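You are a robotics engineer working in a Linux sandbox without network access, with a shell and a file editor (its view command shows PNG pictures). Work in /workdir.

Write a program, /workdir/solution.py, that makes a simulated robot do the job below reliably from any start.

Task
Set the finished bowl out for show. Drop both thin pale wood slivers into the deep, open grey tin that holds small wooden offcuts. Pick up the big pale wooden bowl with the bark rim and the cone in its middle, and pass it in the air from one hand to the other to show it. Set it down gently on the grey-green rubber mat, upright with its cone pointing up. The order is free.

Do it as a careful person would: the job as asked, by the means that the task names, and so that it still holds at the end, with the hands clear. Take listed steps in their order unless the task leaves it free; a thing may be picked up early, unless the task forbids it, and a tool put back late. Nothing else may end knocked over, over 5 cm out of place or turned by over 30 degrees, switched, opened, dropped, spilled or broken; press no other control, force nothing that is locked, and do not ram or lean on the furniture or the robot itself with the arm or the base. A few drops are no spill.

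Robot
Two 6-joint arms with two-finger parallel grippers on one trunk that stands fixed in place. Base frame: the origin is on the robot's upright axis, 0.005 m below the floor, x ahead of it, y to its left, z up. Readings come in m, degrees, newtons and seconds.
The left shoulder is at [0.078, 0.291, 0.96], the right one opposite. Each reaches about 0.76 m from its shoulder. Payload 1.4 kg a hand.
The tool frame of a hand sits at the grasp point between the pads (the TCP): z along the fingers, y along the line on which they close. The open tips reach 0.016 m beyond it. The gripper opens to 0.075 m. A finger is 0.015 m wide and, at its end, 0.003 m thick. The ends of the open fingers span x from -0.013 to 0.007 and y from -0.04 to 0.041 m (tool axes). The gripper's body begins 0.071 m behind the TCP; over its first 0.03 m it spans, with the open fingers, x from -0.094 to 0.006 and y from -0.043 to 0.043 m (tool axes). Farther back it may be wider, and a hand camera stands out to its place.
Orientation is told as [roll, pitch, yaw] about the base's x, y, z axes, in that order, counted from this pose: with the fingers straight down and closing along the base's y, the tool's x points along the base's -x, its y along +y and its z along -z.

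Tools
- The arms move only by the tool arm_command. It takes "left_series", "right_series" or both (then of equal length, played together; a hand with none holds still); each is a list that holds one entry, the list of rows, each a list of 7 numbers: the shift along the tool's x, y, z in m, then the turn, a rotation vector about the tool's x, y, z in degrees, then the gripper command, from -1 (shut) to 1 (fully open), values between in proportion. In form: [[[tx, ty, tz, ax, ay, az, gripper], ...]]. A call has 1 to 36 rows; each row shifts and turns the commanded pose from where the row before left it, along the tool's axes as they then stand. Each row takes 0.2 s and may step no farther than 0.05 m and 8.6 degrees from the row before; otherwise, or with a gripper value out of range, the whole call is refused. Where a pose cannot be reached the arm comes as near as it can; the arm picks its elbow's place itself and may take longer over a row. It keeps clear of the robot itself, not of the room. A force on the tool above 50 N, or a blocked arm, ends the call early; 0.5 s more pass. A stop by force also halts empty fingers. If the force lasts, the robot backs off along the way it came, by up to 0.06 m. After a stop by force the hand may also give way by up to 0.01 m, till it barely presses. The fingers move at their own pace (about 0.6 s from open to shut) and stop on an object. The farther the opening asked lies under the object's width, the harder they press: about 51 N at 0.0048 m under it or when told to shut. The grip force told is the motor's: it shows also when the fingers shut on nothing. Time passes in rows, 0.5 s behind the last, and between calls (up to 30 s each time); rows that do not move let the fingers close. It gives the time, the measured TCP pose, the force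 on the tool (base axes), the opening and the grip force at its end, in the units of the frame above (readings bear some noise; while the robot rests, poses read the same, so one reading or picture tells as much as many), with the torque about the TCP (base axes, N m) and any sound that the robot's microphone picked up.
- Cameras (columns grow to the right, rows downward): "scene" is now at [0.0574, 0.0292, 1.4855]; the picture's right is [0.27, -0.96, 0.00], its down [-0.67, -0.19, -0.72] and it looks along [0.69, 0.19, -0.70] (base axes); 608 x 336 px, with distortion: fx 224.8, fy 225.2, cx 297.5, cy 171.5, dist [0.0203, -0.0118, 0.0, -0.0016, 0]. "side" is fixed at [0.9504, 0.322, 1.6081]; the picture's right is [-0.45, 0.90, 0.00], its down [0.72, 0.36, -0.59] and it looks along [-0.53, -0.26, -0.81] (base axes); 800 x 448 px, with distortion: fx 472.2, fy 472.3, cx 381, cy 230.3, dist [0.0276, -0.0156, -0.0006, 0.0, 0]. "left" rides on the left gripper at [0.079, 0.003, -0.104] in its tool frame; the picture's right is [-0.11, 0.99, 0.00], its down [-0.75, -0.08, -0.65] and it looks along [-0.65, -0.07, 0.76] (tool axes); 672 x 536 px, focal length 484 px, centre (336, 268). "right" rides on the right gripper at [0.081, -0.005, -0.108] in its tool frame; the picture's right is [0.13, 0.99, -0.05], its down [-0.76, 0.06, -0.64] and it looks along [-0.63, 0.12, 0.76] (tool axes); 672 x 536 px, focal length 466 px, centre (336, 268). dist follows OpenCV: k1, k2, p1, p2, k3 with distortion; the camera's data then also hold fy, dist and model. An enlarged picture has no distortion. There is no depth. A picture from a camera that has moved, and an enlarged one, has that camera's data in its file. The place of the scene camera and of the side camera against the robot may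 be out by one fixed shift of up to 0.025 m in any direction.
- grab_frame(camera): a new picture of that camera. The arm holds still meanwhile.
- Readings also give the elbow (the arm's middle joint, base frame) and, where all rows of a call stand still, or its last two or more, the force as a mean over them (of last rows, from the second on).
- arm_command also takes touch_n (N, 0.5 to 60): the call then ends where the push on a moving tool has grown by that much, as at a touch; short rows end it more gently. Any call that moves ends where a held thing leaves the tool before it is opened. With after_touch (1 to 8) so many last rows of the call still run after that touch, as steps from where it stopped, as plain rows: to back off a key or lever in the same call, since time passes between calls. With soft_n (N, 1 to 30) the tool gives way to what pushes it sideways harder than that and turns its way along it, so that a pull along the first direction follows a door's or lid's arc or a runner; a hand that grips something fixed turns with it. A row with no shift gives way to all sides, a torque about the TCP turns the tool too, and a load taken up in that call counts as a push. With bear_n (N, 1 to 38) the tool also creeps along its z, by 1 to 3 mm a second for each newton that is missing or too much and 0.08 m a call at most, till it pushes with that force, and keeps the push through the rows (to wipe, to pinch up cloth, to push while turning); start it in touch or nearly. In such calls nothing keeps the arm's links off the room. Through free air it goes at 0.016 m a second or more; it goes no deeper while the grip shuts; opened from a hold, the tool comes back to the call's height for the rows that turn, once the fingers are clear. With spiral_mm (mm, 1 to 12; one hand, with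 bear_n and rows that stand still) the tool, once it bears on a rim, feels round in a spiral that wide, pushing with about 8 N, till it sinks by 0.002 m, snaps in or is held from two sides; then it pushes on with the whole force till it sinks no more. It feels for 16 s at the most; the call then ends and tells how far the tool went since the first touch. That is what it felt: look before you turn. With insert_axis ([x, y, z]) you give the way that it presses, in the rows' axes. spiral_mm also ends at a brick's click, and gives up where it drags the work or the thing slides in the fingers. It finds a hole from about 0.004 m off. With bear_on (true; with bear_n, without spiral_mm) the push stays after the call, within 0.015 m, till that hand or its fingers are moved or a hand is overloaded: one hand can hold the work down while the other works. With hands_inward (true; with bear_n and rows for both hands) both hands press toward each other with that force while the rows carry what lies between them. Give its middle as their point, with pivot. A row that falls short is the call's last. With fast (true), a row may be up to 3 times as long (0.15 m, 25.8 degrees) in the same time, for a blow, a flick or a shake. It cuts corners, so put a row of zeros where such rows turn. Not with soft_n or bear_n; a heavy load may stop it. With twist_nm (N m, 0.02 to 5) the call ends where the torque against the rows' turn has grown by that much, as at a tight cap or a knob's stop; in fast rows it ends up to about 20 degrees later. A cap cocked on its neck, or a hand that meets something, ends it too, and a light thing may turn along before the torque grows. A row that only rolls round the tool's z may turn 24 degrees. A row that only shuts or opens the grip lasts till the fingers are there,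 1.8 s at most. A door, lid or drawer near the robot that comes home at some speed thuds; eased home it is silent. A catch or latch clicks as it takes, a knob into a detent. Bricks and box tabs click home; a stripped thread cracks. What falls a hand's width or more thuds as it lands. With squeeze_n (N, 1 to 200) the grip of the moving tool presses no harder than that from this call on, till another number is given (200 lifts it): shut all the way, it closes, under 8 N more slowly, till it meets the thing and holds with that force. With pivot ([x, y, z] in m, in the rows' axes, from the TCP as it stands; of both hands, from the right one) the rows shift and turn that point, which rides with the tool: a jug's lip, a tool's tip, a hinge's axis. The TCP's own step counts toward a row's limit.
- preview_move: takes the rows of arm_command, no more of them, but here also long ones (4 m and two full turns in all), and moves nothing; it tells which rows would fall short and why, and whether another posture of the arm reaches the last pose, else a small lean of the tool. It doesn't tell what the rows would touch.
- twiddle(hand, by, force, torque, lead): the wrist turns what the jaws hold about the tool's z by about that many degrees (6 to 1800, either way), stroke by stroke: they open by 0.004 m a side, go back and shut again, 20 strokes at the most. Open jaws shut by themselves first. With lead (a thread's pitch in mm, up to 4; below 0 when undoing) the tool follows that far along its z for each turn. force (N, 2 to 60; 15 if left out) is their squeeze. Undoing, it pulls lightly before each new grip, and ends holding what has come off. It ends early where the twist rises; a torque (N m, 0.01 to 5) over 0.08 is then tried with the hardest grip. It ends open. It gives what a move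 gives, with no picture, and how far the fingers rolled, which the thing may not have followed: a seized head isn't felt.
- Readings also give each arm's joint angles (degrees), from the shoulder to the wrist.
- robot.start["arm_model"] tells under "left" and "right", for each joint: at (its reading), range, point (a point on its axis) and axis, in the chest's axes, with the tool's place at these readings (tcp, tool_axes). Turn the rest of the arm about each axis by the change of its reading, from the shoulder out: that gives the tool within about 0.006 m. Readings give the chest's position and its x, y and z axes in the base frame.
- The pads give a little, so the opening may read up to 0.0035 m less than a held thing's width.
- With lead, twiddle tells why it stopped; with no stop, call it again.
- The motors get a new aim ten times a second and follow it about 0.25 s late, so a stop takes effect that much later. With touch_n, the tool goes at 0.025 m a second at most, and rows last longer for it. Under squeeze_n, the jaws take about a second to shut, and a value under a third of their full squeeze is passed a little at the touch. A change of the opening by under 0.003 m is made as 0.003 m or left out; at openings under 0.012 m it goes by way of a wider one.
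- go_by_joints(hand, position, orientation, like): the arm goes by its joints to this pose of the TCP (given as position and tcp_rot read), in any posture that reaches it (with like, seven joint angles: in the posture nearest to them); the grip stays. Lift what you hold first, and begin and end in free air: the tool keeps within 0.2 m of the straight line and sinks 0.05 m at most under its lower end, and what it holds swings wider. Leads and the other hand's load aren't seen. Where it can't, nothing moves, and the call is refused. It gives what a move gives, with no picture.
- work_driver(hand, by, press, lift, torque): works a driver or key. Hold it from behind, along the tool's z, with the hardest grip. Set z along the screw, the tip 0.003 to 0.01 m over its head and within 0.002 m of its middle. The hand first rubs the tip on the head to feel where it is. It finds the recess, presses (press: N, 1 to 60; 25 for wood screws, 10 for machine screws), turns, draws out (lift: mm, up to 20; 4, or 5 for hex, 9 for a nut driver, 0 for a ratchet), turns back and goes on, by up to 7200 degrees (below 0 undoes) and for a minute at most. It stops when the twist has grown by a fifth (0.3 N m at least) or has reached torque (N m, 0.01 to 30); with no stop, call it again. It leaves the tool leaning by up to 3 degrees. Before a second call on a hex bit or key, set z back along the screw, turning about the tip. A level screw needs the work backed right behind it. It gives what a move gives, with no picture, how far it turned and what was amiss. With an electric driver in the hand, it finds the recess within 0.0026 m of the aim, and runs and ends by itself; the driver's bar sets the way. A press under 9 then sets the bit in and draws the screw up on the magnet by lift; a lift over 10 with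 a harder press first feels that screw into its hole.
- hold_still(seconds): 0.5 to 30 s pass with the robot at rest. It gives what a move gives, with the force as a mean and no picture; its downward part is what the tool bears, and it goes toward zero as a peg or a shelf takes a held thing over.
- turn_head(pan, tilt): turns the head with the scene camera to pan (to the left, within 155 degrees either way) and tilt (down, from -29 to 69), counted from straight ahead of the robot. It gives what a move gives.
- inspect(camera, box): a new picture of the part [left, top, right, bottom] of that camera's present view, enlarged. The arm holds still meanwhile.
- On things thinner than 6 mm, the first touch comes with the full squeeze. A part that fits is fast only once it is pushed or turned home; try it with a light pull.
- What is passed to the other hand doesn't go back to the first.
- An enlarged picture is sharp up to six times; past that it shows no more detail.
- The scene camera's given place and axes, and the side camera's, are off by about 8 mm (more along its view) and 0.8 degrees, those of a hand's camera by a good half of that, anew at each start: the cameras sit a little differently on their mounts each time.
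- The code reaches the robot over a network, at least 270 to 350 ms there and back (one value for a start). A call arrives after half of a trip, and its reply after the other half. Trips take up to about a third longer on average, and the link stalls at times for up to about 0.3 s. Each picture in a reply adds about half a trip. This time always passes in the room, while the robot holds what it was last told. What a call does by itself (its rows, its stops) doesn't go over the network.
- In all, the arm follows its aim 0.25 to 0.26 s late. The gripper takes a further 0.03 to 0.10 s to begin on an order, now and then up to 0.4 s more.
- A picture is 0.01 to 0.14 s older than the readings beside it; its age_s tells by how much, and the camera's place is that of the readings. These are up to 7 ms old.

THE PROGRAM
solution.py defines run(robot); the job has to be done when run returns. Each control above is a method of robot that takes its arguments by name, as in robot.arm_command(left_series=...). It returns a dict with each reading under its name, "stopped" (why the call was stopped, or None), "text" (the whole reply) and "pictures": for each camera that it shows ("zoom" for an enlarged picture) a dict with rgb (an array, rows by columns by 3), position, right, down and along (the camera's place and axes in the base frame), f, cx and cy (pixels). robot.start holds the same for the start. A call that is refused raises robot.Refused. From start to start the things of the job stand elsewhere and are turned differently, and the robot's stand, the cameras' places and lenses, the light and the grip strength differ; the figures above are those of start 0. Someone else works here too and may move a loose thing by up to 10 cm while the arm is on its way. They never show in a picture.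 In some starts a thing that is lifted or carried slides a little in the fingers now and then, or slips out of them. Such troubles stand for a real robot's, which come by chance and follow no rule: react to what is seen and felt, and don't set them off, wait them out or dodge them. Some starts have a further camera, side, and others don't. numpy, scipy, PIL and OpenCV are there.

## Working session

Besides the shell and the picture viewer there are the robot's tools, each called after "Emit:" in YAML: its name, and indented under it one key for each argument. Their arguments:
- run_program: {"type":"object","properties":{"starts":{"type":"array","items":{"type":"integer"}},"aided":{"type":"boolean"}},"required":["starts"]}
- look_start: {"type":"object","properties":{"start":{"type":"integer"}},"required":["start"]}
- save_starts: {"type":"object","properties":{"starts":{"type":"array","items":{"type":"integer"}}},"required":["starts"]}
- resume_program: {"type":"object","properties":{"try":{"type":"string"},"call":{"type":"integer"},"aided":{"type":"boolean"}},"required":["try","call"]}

Start 0 reads:
time: 0.0
left_position: [0.2949, 0.1524, 1.029]
left_tcp_rot: [-0.5, 0.2, -0.2]
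left_ft_force: [0.2, 1.0, -0.1]
left_torque: [-0.04, 0.0, -0.02]
left_grip_width: 0.075
left_finger_force: 0.1
left_joint angles: [27.6, 10.5, 0.0, 82.0, 87.5, 89.5, 27.4]
left_elbow: [0.1201, 0.2679, 1.2201]
right_position: [0.2627, -0.0766, 1.0069]
right_tcp_rot: [0.0, -0.4, 0.1]
right_ft_force: [-0.2, 0.0, 0.3]
right_torque: [-0.01, -0.01, -0.01]
right_grip_width: 0.075
right_finger_force: 0.0
right_joint angles: [42.3, 13.4, 0.0, 83.4, 82.9, 90.2, 42.2]
right_elbow: [0.1201, -0.245, 1.2171]
chest position: [0.0001, 0.0001, 0.96]
chest axes: [[1.0, -0.0001, 0.0], [0.0001, 1.0, 0.0], [0.0, 0.0, 1.0]]
head pan, tilt: [15.7, 44.1]
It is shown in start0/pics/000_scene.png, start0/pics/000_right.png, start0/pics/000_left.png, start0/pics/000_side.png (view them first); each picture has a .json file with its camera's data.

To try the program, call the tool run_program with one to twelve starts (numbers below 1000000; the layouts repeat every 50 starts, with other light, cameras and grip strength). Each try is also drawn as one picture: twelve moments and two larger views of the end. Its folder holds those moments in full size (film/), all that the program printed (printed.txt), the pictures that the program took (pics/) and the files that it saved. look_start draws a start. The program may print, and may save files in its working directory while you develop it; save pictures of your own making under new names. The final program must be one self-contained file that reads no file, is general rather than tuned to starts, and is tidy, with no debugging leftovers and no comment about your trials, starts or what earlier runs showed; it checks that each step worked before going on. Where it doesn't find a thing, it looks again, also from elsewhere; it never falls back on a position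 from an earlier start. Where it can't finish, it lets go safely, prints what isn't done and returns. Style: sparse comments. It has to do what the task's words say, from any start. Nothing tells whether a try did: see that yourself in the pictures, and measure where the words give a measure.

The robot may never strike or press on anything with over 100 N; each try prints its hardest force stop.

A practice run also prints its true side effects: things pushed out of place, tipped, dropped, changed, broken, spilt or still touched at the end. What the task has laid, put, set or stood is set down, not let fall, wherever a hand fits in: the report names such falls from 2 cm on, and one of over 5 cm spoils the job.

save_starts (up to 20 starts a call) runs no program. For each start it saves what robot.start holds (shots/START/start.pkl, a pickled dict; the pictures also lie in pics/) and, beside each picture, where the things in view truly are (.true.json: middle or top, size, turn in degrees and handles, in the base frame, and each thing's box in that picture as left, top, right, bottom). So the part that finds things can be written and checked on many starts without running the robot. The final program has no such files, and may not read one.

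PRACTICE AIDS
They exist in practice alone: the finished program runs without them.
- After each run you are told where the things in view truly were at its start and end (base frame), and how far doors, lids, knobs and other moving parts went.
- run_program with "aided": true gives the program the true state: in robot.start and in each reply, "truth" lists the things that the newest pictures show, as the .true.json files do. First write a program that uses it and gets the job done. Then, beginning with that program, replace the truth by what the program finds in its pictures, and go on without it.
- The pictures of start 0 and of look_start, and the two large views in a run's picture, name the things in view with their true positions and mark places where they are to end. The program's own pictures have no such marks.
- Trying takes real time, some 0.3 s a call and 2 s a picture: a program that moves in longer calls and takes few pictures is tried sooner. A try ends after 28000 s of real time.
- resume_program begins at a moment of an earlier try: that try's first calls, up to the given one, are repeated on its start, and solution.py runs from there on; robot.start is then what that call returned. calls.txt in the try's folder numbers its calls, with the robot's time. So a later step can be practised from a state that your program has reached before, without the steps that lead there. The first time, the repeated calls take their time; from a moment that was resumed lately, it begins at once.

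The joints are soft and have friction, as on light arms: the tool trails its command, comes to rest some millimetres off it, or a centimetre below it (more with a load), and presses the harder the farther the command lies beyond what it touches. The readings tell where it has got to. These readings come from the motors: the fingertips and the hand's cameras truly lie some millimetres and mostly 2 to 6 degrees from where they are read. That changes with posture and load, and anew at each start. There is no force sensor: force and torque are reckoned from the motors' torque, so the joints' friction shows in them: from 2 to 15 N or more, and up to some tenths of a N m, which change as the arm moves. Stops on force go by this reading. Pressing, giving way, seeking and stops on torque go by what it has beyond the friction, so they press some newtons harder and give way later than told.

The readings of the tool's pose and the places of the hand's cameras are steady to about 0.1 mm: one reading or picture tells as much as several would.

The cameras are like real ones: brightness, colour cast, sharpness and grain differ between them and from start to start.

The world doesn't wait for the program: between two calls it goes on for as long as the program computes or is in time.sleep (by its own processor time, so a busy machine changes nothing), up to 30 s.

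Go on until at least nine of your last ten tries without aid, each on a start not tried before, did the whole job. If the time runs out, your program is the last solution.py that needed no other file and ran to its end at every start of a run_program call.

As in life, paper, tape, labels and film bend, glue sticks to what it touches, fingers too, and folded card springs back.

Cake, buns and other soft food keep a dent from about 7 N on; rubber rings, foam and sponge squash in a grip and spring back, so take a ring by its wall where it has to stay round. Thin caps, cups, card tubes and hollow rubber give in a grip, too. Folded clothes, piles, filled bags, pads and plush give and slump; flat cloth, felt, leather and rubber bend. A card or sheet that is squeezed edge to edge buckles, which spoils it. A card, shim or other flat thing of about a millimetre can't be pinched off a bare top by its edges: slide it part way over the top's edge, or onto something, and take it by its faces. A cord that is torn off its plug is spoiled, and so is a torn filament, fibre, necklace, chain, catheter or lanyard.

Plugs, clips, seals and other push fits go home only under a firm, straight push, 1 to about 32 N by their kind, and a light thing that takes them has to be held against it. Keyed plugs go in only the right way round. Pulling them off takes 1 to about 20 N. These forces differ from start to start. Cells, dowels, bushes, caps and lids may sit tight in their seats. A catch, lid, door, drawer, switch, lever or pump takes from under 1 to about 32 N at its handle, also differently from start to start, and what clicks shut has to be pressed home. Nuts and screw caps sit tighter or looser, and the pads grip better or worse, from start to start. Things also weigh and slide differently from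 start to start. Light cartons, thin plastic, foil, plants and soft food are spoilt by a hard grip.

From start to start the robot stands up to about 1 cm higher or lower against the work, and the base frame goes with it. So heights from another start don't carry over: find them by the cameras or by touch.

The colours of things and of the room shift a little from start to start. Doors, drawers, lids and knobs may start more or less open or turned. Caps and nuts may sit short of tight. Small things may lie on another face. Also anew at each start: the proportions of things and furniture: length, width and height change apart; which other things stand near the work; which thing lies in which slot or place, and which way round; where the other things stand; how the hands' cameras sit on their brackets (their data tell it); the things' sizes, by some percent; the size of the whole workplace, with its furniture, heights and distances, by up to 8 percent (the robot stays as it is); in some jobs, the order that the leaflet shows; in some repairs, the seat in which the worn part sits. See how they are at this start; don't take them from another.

```bash
cd /workdir; ls -laR . | head -50; cat start0/pics/*.json; nproc; free -g; python3 -c "import cv2, numpy, scipy; print(cv2.__version__, numpy.__version__, scipy.__version__)"; pip list 2>/dev/null
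```

```text
.:
total 16
drwxr-xr-x  4 agent agent 4096 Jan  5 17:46 .
drwxr-xr-x 22 root  root  4096 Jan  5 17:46 ..
drwxr-xr-x  2 agent agent 4096 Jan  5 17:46 pics
drwxr-xr-x  3 agent agent 4096 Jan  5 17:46 start0

./pics:
total 8
drwxr-xr-x 2 agent agent 4096 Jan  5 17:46 .
drwxr-xr-x 4 agent agent 4096 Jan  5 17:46 ..

./start0:
total 12
drwxr-xr-x 3 agent agent 4096 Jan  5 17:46 .
drwxr-xr-x 4 agent agent 4096 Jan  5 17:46 ..
drwxr-xr-x 2 agent agent 4096 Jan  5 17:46 pics

./start0/pics:
total 1696
drwxr-xr-x 2 agent agent   4096 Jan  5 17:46 .
drwxr-xr-x 3 agent agent   4096 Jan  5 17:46 ..
-rw-r--r-- 1 agent agent    198 Jan  1  1970 000_left.json
-rw-r--r-- 1 agent agent 462741 Jan  1  1970 000_left.png
-rw-r--r-- 1 agent agent    199 Jan  1  1970 000_right.json
-rw-r--r-- 1 agent agent 502336 Jan  1  1970 000_right.png
-rw-r--r-- 1 agent agent    274 Jan  1  1970 000_scene.json
-rw-r--r-- 1 agent agent 299995 Jan  1  1970 000_scene.png
-rw-r--r-- 1 agent agent    272 Jan  1  1970 000_side.json
-rw-r--r-- 1 agent agent 442173 Jan  1  1970 000_side.png
{"position": [0.2166, 0.1576, 1.1323], "right": [0.1085, 0.994, -0.0088], "down": [0.7551, -0.0767, 0.6511], "along": [0.6466, -0.0773, -0.7589], "f": 484.0, "cx": 336.0, "cy": 268.0, "age_s": 0.02}{"position": [0.1801, -0.0816, 1.1141], "right": [-0.1285, 0.9904, 0.0514], "down": [0.7578, 0.0646, 0.6492], "along": [0.6397, 0.1224, -0.7589], "f": 466.1, "cx": 336.0, "cy": 268.0, "age_s": 0.033}{"position": [0.0574, 0.0292, 1.4855], "right": [0.2712, -0.9625, 0.0], "down": [-0.6704, -0.1888, -0.7176], "along": [0.6907, 0.1946, -0.6964], "f": 224.8, "cx": 297.5, "cy": 171.5, "fy": 225.2, "dist": [0.0203, -0.0118, 0.0, -0.0016, 0], "model": "radial", "age_s": 0.032}{"position": [0.9504, 0.322, 1.6081], "right": [-0.446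, 0.8951, 0.0], "down": [0.7221, 0.3598, -0.5908], "along": [-0.5288, -0.2635, -0.8068], "f": 472.2, "cx": 381.0, "cy": 230.3, "fy": 472.3, "dist": [0.0276, -0.0156, -0.0006, 0.0, 0], "model": "radial", "age_s": 0.062}2
               total        used        free      shared  buff/cache   available
Mem:               3           0           3           0           0           3
Swap:              0           0           0
4.12.0 2.3.5 1.16.1
```

View /workdir/start0/pics/000_scene.png

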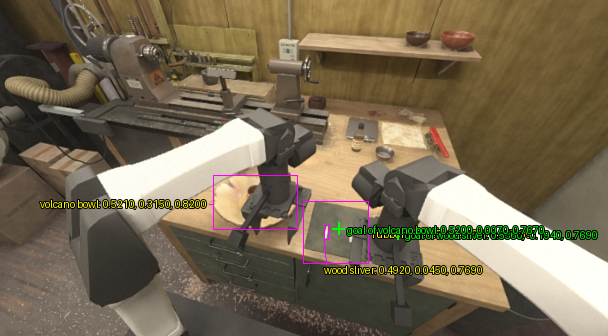

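View /workdir/start0/pics/000_side.png

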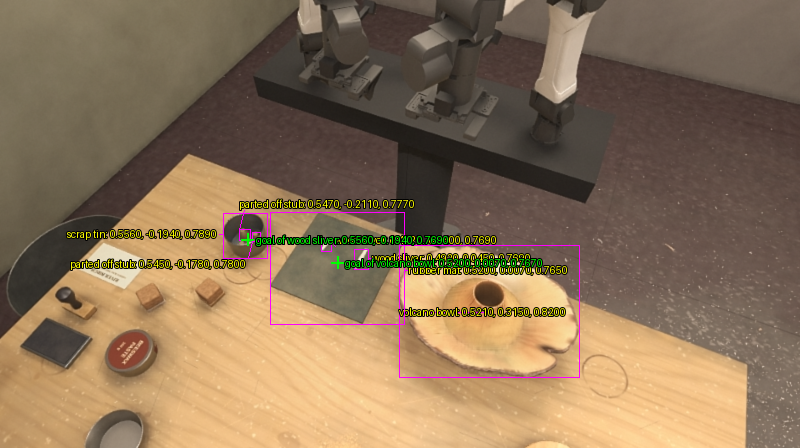

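View /workdir/start0/pics/000_left.png

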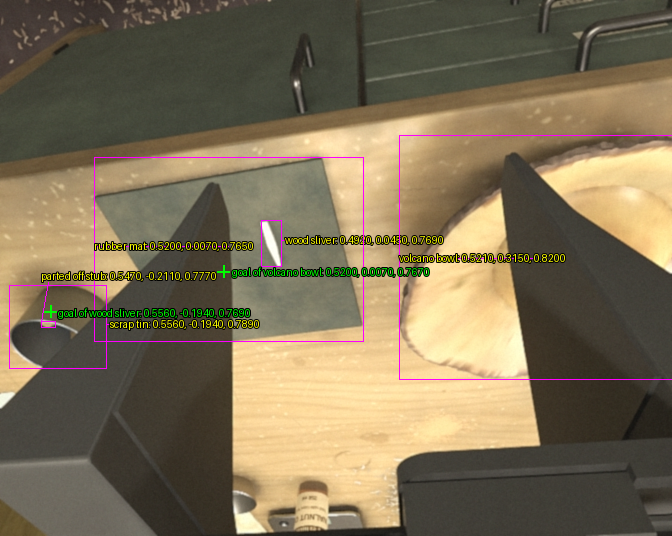

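View /workdir/start0/pics/000_right.png

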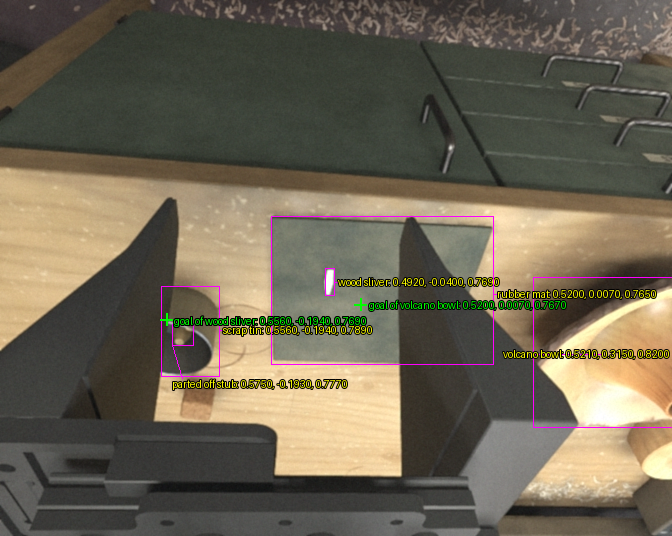

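Emit:
save_starts:
  starts: [0,1,2,3,4,5,6,7,8,9,10,11,12,13,14,15,16,17,18,19]

```text
shots/0: start.pkl, pics/000_scene.true.json, pics/000_right.true.json, pics/000_left.true.json, pics/000_side.true.json
shots/1: start.pkl, pics/000_scene.true.json, pics/000_right.true.json, pics/000_left.true.json, pics/000_side.true.json
shots/2: start.pkl, pics/000_scene.true.json, pics/000_right.true.json, pics/000_left.true.json, pics/000_side.true.json
shots/3: start.pkl, pics/000_scene.true.json, pics/000_right.true.json, pics/000_left.true.json, pics/000_side.true.json
shots/4: start.pkl, pics/000_scene.true.json, pics/000_right.true.json, pics/000_left.true.json, pics/000_side.true.json
shots/5: start.pkl, pics/000_scene.true.json, pics/000_right.true.json, pics/000_left.true.json, pics/000_side.true.json
shots/6: start.pkl, pics/000_scene.true.json, pics/000_right.true.json, pics/000_left.true.json, pics/000_side.true.json
shots/7: start.pkl, pics/000_scene.true.json, pics/000_right.true.json, pics/000_left.true.json, pics/000_side.true.json
shots/8: start.pkl, pics/000_scene.true.json, pics/000_right.true.json, pics/000_left.true.json, pics/000_side.true.json
shots/9: start.pkl, pics/000_scene.true.json, pics/000_right.true.json, pics/000_left.true.json, pics/000_side.true.json
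shots/10: start.pkl, pics/000_scene.true.json, pics/000_right.true.json, pics/000_left.true.json, pics/000_side.true.json
shots/11: start.pkl, pics/000_scene.true.json, pics/000_right.true.json, pics/000_left.true.json, pics/000_side.true.json
shots/12: start.pkl, pics/000_scene.true.json, pics/000_right.true.json, pics/000_left.true.json, pics/000_side.true.json
shots/13: start.pkl, pics/000_scene.true.json, pics/000_right.true.json, pics/000_left.true.json, pics/000_side.true.json
shots/14: start.pkl, pics/000_scene.true.json, pics/000_right.true.json, pics/000_left.true.json, pics/000_side.true.json
shots/15: start.pkl, pics/000_scene.true.json, pics/000_right.true.json, pics/000_left.true.json, pics/000_side.true.json
shots/16: start.pkl, pics/000_scene.true.json, pics/000_right.true.json, pics/000_left.true.json, pics/000_side.true.json
shots/17: start.pkl, pics/000_scene.true.json, pics/000_right.true.json, pics/000_left.true.json, pics/000_side.true.json
shots/18: start.pkl, pics/000_scene.true.json, pics/000_right.true.json, pics/000_left.true.json, pics/000_side.true.json
shots/19: start.pkl, pics/000_scene.true.json, pics/000_right.true.json, pics/000_left.true.json, pics/000_side.true.json
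```

```bash
cd /workdir; ls shots/0 shots/0/pics; cat shots/0/pics/000_side.true.json; echo; python3 -c "
import pickle,pprint
d=pickle.load(open('shots/0/start.pkl','rb'))
for k,v in d.items():
    if k=='pictures':
        for c,p in v.items(): print(c,{a:(b.shape if a=='rgb' else b) for a,b in p.items()})
    else: print(k); pprint.pprint(v,width=200)
"
```

```text
shots/0:
pics
start.pkl

shots/0/pics:
000_left.json
000_left.png
000_left.true.json
000_right.json
000_right.png
000_right.true.json
000_scene.json
000_scene.png
000_scene.true.json
000_side.json
000_side.png
000_side.true.json
{"time_s": 0.0, "things": [{"name": "wood sliver", "centre": [0.492, 0.045, 0.769], "size": [0.054, 0.009, 0.004], "yaw": 2.0, "tilt": 0, "foot_top_z": [0.767, 0.771], "box": [354, 249, 368, 269]}, {"name": "scrap tin", "centre": [0.556, -0.194, 0.789], "size": [0.084, 0.082, 0.053], "yaw": -117.0, "tilt": 0, "foot_top_z": [0.763, 0.815], "box": [223, 213, 267, 258]}, {"name": "wood sliver", "centre": [0.492, -0.04, 0.769], "size": [0.034, 0.009, 0.004], "yaw": 2.0, "tilt": 0, "foot_top_z": [0.767, 0.771], "box": [321, 238, 331, 251]}, {"name": "volcano bowl", "centre": [0.521, 0.315, 0.82], "size": [0.319, 0.241, 0.115], "yaw": -83.0, "tilt": 0, "foot_top_z": [0.763, 0.878], "box": [399, 245, 579, 377]}, {"name": "rubber mat", "top": [0.52, 0.007, 0.767], "size": [0.189, 0.189], "yaw": 0.0}, {"name": "rubber mat", "centre": [0.52, 0.007, 0.765], "size": [0.208, 0.208, 0.005], "yaw": 2.0, "tilt": 0, "foot_top_z": [0.763, 0.767], "box": [270, 212, 404, 324]}, {"name": "parted off stub", "centre": [0.545, -0.178, 0.78], "size": [0.025, 0.025, 0.027], "yaw": -117.0, "tilt": 0, "foot_top_z": [0.766, 0.793], "box": [252, 232, 260, 241]}, {"name": "parted off stub", "centre": [0.547, -0.211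, 0.777], "size": [0.023, 0.023, 0.022], "yaw": -117.0, "tilt": 0, "foot_top_z": [0.766, 0.788], "box": [239, 229, 250, 240]}, {"name": "parted off stub", "centre": [0.575, -0.193, 0.777], "size": [0.022, 0.022, 0.022], "yaw": -117.0, "tilt": 0, "foot_top_z": [0.766, 0.788]}]}
stopped
None
text
('time: 0.0\n'
 'left_position: [0.2949, 0.1524, 1.029]\n'
 'left_tcp_rot: [-0.5, 0.2, -0.2]\n'
 'left_ft_force: [0.2, 1.0, -0.1]\n'
 'left_torque: [-0.04, 0.0, -0.02]\n'
 'left_grip_width: 0.075\n'
 'left_finger_force: 0.1\n'
 'left_joint angles: [27.6, 10.5, 0.0, 82.0, 87.5, 89.5, 27.4]\n'
 'left_elbow: [0.1201, 0.2679, 1.2201]\n'
 'right_position: [0.2627, -0.0766, 1.0069]\n'
 'right_tcp_rot: [0.0, -0.4, 0.1]\n'
 'right_ft_force: [-0.2, 0.0, 0.3]\n'
 'right_torque: [-0.01, -0.01, -0.01]\n'
 'right_grip_width: 0.075\n'
 'right_finger_force: 0.0\n'
 'right_joint angles: [42.3, 13.4, 0.0, 83.4, 82.9, 90.2, 42.2]\n'
 'right_elbow: [0.1201, -0.245, 1.2171]\n'
 'chest position: [0.0001, 0.0001, 0.96]\n'
 'chest axes: [[1.0, -0.0001, 0.0], [0.0001, 1.0, 0.0], [0.0, 0.0, 1.0]]\n'
 'head pan, tilt: [15.7, 44.1]')
time
0.0
left_position
[0.2949, 0.1524, 1.029]
left_tcp_rot
[-0.5, 0.2, -0.2]
left_ft_force
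[0.2, 1.0, -0.1]
left_torque
[-0.04, 0.0, -0.02]
left_grip_width
0.075
left_finger_force
0.1
left_joint angles
[27.6, 10.5, 0.0, 82.0, 87.5, 89.5, 27.4]
left_elbow
[0.1201, 0.2679, 1.2201]
right_position
[0.2627, -0.0766, 1.0069]
right_tcp_rot
[0.0, -0.4, 0.1]
right_ft_force
[-0.2, 0.0, 0.3]
right_torque
[-0.01, -0.01, -0.01]
right_grip_width
0.075
right_finger_force
0.0
right_joint angles
[42.3, 13.4, 0.0, 83.4, 82.9, 90.2, 42.2]
right_elbow
[0.1201, -0.245, 1.2171]
chest position
[0.0001, 0.0001, 0.96]
chest axes
[[1.0, -0.0001, 0.0], [0.0001, 1.0, 0.0], [0.0, 0.0, 1.0]]
head pan, tilt
[15.7, 44.1]
scene {'position': array([0.0574, 0.0292, 1.4855]), 'right': array([ 0.2712, -0.9625,  0.    ]), 'down': array([-0.6704, -0.1888, -0.7176]), 'along': array([ 0.6907,  0.1946, -0.6964]), 'f': 224.8, 'cx': 297.5, 'cy': 171.5, 'fy': 225.2, 'dist': array([ 0.0203, -0.0118,  0.    , -0.0016,  0.    ]), 'model': 'radial', 'age_s': 0.032, 'rgb': (336, 608, 3)}
right {'position': array([ 0.1801, -0.0816,  1.1141]), 'right': array([-0.1285,  0.9904,  0.0514]), 'down': array([0.7578, 0.0646, 0.6492]), 'along': array([ 0.6397,  0.1224, -0.7589]), 'f': 466.1, 'cx': 336.0, 'cy': 268.0, 'age_s': 0.033, 'rgb': (536, 672, 3)}
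left {'position': array([0.2166, 0.1576, 1.1323]), 'right': array([ 0.1085,  0.994 , -0.0088]), 'down': array([ 0.7551, -0.0767,  0.6511]), 'along': array([ 0.6466, -0.0773, -0.7589]), 'f': 484.0, 'cx': 336.0, 'cy': 268.0, 'age_s': 0.02, 'rgb': (536, 672, 3)}
side {'position': array([0.9504, 0.322 , 1.6081]), 'right': array([-0.446 ,  0.8951,  0.    ]), 'down': array([ 0.7221,  0.3598, -0.5908]), 'along': array([-0.5288, -0.2635, -0.8068]), 'f': 472.2, 'cx': 381.0, 'cy': 230.3, 'fy': 472.3, 'dist': array([ 0.0276, -0.0156, -0.0006,  0.    ,  0.    ]), 'model': 'radial', 'age_s': 0.062, 'rgb': (448, 800, 3)}
arm_model
{'left': {'at': [27.65, 10.48, 0.0, 81.97, 87.46, 89.49, 27.41],
          'axis': [[0.0, 0.0, -1.0], [0.464, 0.8858, 0.0], [0.0, 0.0, 0.0], [0.464, 0.8858, 0.0], [0.464, 0.8858, 0.0], [0.8858, -0.464, 0.0014], [0.0029, 0.0085, 1.0]],
          'point': [[0.06, 0.3, -0.0409], [0.0777, 0.2907, 0.0], [0.0777, 0.2907, 0.0], [0.1203, 0.2684, 0.2596], [0.3394, 0.1536, 0.309], [0.3745, 0.1353, 0.2351], [0.3394, 0.1533, 0.1997]],
          'range': [[-148.0, 173.0], [-88.0, 118.0], [0.0, 0.0], [2.0, 175.0], [-88.0, 88.0], [2.0, 178.0], [-118.0, 118.0]],
          'slides': [False, False, False, False, False, False, False],
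          'tcp': [0.295, 0.1524, 0.0689],
          'tool_axes': [[-1.0, 0.0041, 0.0029], [0.0041, 1.0, -0.0085], [-0.0029, -0.0085, -1.0]]},
 'right': {'at': [42.27, 13.41, 0.0, 83.4, 82.9, 90.21, 42.16],
           'axis': [[0.0, 0.0, 1.0], [-0.6727, 0.74, 0.0], [0.0, 0.0, 0.0], [-0.6727, 0.74, 0.0], [-0.6727, 0.74, 0.0], [-0.7399, -0.6727, -0.0051], [0.0063, 0.0007, -1.0]],
           'point': [[0.06, -0.3, -0.0409], [0.0748, -0.2865, 0.0], [0.0748, -0.2865, 0.0], [0.1201, -0.2453, 0.2568], [0.3054, -0.0769, 0.2873], [0.3349, -0.0501, 0.2135], [0.3059, -0.0767, 0.178]],
           'range': [[-148.0, 173.0], [-88.0, 118.0], [0.0, 0.0], [2.0, 175.0], [-88.0, 88.0], [2.0, 178.0], [-118.0, 118.0]],
           'slides': [False, False, False, False, False, False, False],
           'tcp': [0.2627, -0.0767, 0.0467],
           'tool_axes': [[-1.0, -0.002, -0.0063], [-0.002, 1.0, 0.0007], [0.0063, 0.0007, -1.0]]}}
```

Emit:
save_starts:
  starts: [20,21,22,23,24,25,26,27,28,29,30,31,32,33,34,35,36,37,38,39]

```text
shots/20: start.pkl, pics/000_scene.true.json, pics/000_right.true.json, pics/000_left.true.json, pics/000_side.true.json
shots/21: start.pkl, pics/000_scene.true.json, pics/000_right.true.json, pics/000_left.true.json, pics/000_side.true.json
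shots/22: start.pkl, pics/000_scene.true.json, pics/000_right.true.json, pics/000_left.true.json, pics/000_side.true.json
shots/23: start.pkl, pics/000_scene.true.json, pics/000_right.true.json, pics/000_left.true.json, pics/000_side.true.json
shots/24: start.pkl, pics/000_scene.true.json, pics/000_right.true.json, pics/000_left.true.json, pics/000_side.true.json
shots/25: start.pkl, pics/000_scene.true.json, pics/000_right.true.json, pics/000_left.true.json, pics/000_side.true.json
shots/26: start.pkl, pics/000_scene.true.json, pics/000_right.true.json, pics/000_left.true.json, pics/000_side.true.json
shots/27: start.pkl, pics/000_scene.true.json, pics/000_right.true.json, pics/000_left.true.json, pics/000_side.true.json
shots/28: start.pkl, pics/000_scene.true.json, pics/000_right.true.json, pics/000_left.true.json, pics/000_side.true.json
shots/29: start.pkl, pics/000_scene.true.json, pics/000_right.true.json, pics/000_left.true.json, pics/000_side.true.json
shots/30: start.pkl, pics/000_scene.true.json, pics/000_right.true.json, pics/000_left.true.json, pics/000_side.true.json
shots/31: start.pkl, pics/000_scene.true.json, pics/000_right.true.json, pics/000_left.true.json, pics/000_side.true.json
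shots/32: start.pkl, pics/000_scene.true.json, pics/000_right.true.json, pics/000_left.true.json, pics/000_side.true.json
shots/33: start.pkl, pics/000_scene.true.json, pics/000_right.true.json, pics/000_left.true.json, pics/000_side.true.json
shots/34: start.pkl, pics/000_scene.true.json, pics/000_right.true.json, pics/000_left.true.json, pics/000_side.true.json
shots/35: start.pkl, pics/000_scene.true.json, pics/000_right.true.json, pics/000_left.true.json, pics/000_side.true.json
shots/36: start.pkl, pics/000_scene.true.json, pics/000_right.true.json, pics/000_left.true.json, pics/000_side.true.json
shots/37: start.pkl, pics/000_scene.true.json, pics/000_right.true.json, pics/000_left.true.json, pics/000_side.true.json
shots/38: start.pkl, pics/000_scene.true.json, pics/000_right.true.json, pics/000_left.true.json, pics/000_side.true.json
shots/39: start.pkl, pics/000_scene.true.json, pics/000_right.true.json, pics/000_left.true.json, pics/000_side.true.json
```

```bash
cd /workdir; mkdir -p dev; cat > dev/truth.py <<'E'
import json,pickle,glob
import numpy as np
def truth(s):
    out={}
    for c in ['scene','side','left','right']:
        try: t=json.load(open(f'/workdir/shots/{s}/pics/000_{c}.true.json'))
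        except FileNotFoundError: continue
        for th in t['things']:
            if 'centre' in th: out[(th['name'],tuple(th['centre']))]=th
    return list(out.values())
if __name__=='__main__':
  names=set()
  for s in range(40):
    T=truth(s); d=pickle.load(open(f'/workdir/shots/{s}/start.pkl','rb'))
    print(s,list(d['pictures']),d['head pan, tilt'],d['left_position'],d['right_position'],d['chest position'])
    for th in sorted(T,key=lambda t:t['name']):
        names.add(th['name'])
        if 'stub' in th['name']: continue
        print('    ',th['name'],th['centre'],th['size'],th['yaw'],th['tilt'],th['foot_top_z'])
  print(names)
E
python3 dev/truth.py
```

```text
0 ['scene', 'right', 'left', 'side'] [15.7, 44.1] [0.2949, 0.1524, 1.029] [0.2627, -0.0766, 1.0069] [0.0001, 0.0001, 0.96]
     rubber mat [0.52, 0.007, 0.765] [0.208, 0.208, 0.005] 2.0 0 [0.763, 0.767]
     scrap tin [0.556, -0.194, 0.789] [0.084, 0.082, 0.053] -117.0 0 [0.763, 0.815]
     volcano bowl [0.521, 0.315, 0.82] [0.319, 0.241, 0.115] -83.0 0 [0.763, 0.878]
     wood sliver [0.492, 0.045, 0.769] [0.054, 0.009, 0.004] 2.0 0 [0.767, 0.771]
     wood sliver [0.492, -0.04, 0.769] [0.034, 0.009, 0.004] 2.0 0 [0.767, 0.771]
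1 ['scene', 'right', 'left', 'side'] [27.5, 59.9] [0.2832, 0.1757, 1.0185] [0.2648, -0.0677, 0.9869] [-0.0, -0.0, 0.96]
     oil applicator [0.621, -0.176, 0.76] [0.038, 0.038, 0.038] -32.0 0 [0.741, 0.779]
     rubber mat [0.447, 0.055, 0.743] [0.206, 0.206, 0.005] 5.0 0 [0.741, 0.746]
     scrap tin [0.376, -0.121, 0.768] [0.087, 0.085, 0.054] 72.0 0 [0.741, 0.795]
     volcano bowl [0.448, 0.326, 0.798] [0.314, 0.237, 0.113] -177.0 0 [0.741, 0.854]
     wood sliver [0.418, 0.091, 0.748] [0.055, 0.009, 0.004] 5.0 0 [0.746, 0.749]
     wood sliver [0.422, 0.007, 0.748] [0.035, 0.009, 0.004] 5.0 0 [0.746, 0.749]
2 ['scene', 'right', 'left', 'side'] [-16.1, 52.7] [0.3043, 0.2999, 0.884] [0.3058, -0.3003, 0.8838] [-0.0, 0.0, 0.96]Traceback (most recent call last):
  File "/workdir/dev/truth.py", line 19, in <module>
    print('    ',th['name'],th['centre'],th['size'],th['yaw'],th['tilt'],th['foot_top_z'])
                                         ~~^^^^^^^^
KeyError: 'size'
```

```bash
cd /workdir; cat > dev/mont.py <<'E'
import sys,cv2,numpy as np
def mont(ims,cols,out,scale=1.0,labels=None):
    ims=[cv2.imread(i) if isinstance(i,str) else i for i in ims]
    h=max(i.shape[0] for i in ims); w=max(i.shape[1] for i in ims)
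    rows=(len(ims)+cols-1)//cols
    M=np.zeros((rows*h,cols*w,3),np.uint8)
    for k,i in enumerate(ims):
        if i.ndim==2: i=cv2.cvtColor(i,cv2.COLOR_GRAY2BGR)
        i=i.copy()
        if labels: cv2.putText(i,str(labels[k]),(5,20),0,0.6,(0,255,255),2)
        M[k//cols*h:k//cols*h+i.shape[0],k%cols*w:k%cols*w+i.shape[1]]=i
    if scale!=1: M=cv2.resize(M,None,fx=scale,fy=scale,interpolation=cv2.INTER_AREA)
    cv2.imwrite(out,M)
if __name__=='__main__':
    f=sys.argv[4:]
    mont(f,int(sys.argv[2]),sys.argv[1],float(sys.argv[3]),['/'.join(x.split('/')[-3:]).replace('pics/','') for x in f])
E
python3 dev/mont.py /tmp/m1.png 3 0.8 shots/{1,2,3,4,5,6,7,8,9}/pics/000_side.png; python3 dev/mont.py /tmp/m2.png 3 1 shots/{1,2,3,4,5,6,7,8,9}/pics/000_scene.png
```

```text
(no output)
```

```bash
cd /workdir; cat > dev/t2.py <<'E'
from truth import *
names=set()
for s in range(40):
    T=truth(s); d=pickle.load(open(f'/workdir/shots/{s}/start.pkl','rb'))
    g=lambda n:[t for t in T if t['name']==n]
    names|={t['name'] for t in T}
    f=lambda t:f"{t['centre'][:2]} {t.get('size')} {t.get('yaw')}"
    print(s,len(d['pictures']),'L',np.round(d['left_position'],2),'R',np.round(d['right_position'],2),'z',g('rubber mat')[0]['foot_top_z'][0])
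    print('   mat',*map(f,g('rubber mat')),'tin',*map(f,g('scrap tin')),'bowl',*map(f,g('volcano bowl')))
    m=np.array(g('rubber mat')[0]['centre'])
    if s<12: print('   sl',[(np.round(np.array(t['centre'])-m,3).tolist(),t.get('size'),t.get('yaw')) for t in g('wood sliver')])
print(names)
E
cd dev; python3 t2.py
```

```text
0 4 L [0.29 0.15 1.03] R [ 0.26 -0.08  1.01] z 0.763
   mat [0.52, 0.007] [0.208, 0.208, 0.005] 2.0 tin [0.556, -0.194] [0.084, 0.082, 0.053] -117.0 bowl [0.521, 0.315] [0.319, 0.241, 0.115] -83.0
   sl [([-0.028, 0.038, 0.004], [0.054, 0.009, 0.004], 2.0), ([-0.028, -0.047, 0.004], [0.034, 0.009, 0.004], 2.0)]
1 4 L [0.28 0.18 1.02] R [ 0.26 -0.07  0.99] z 0.741
   mat [0.447, 0.055] [0.206, 0.206, 0.005] 5.0 tin [0.376, -0.121] [0.087, 0.085, 0.054] 72.0 bowl [0.448, 0.326] [0.314, 0.237, 0.113] -177.0
   sl [([-0.029, 0.036, 0.005], [0.055, 0.009, 0.004], 5.0), ([-0.025, -0.048, 0.005], [0.035, 0.009, 0.004], 5.0)]
2 4 L [0.3  0.3  0.88] R [ 0.31 -0.3   0.88] z 0.872
   mat [0.5, -0.208] [0.238, 0.238, 0.005] -10.0 tin [0.47, -0.48] [0.103, 0.101, 0.065] 36.0 bowl [0.518, 0.115] [0.363, 0.274, 0.131] 177.0
   sl [([-0.023, 0.049, 0.005], [0.066, 0.011, 0.004], -10.0), ([-0.043, -0.046, 0.005], [0.041, 0.011, 0.004], -10.0)]Traceback (most recent call last):
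  File "/workdir/dev/t2.py", line 8, in <module>
    print(s,len(d['pictures']),'L',np.round(d['left_position'],2),'R',np.round(d['right_position'],2),'z',g('rubber mat')[0]['foot_top_z'][0])
                                                                                                          ~~~~~~~~~~~~~~~^^^
IndexError: list index out of range
```

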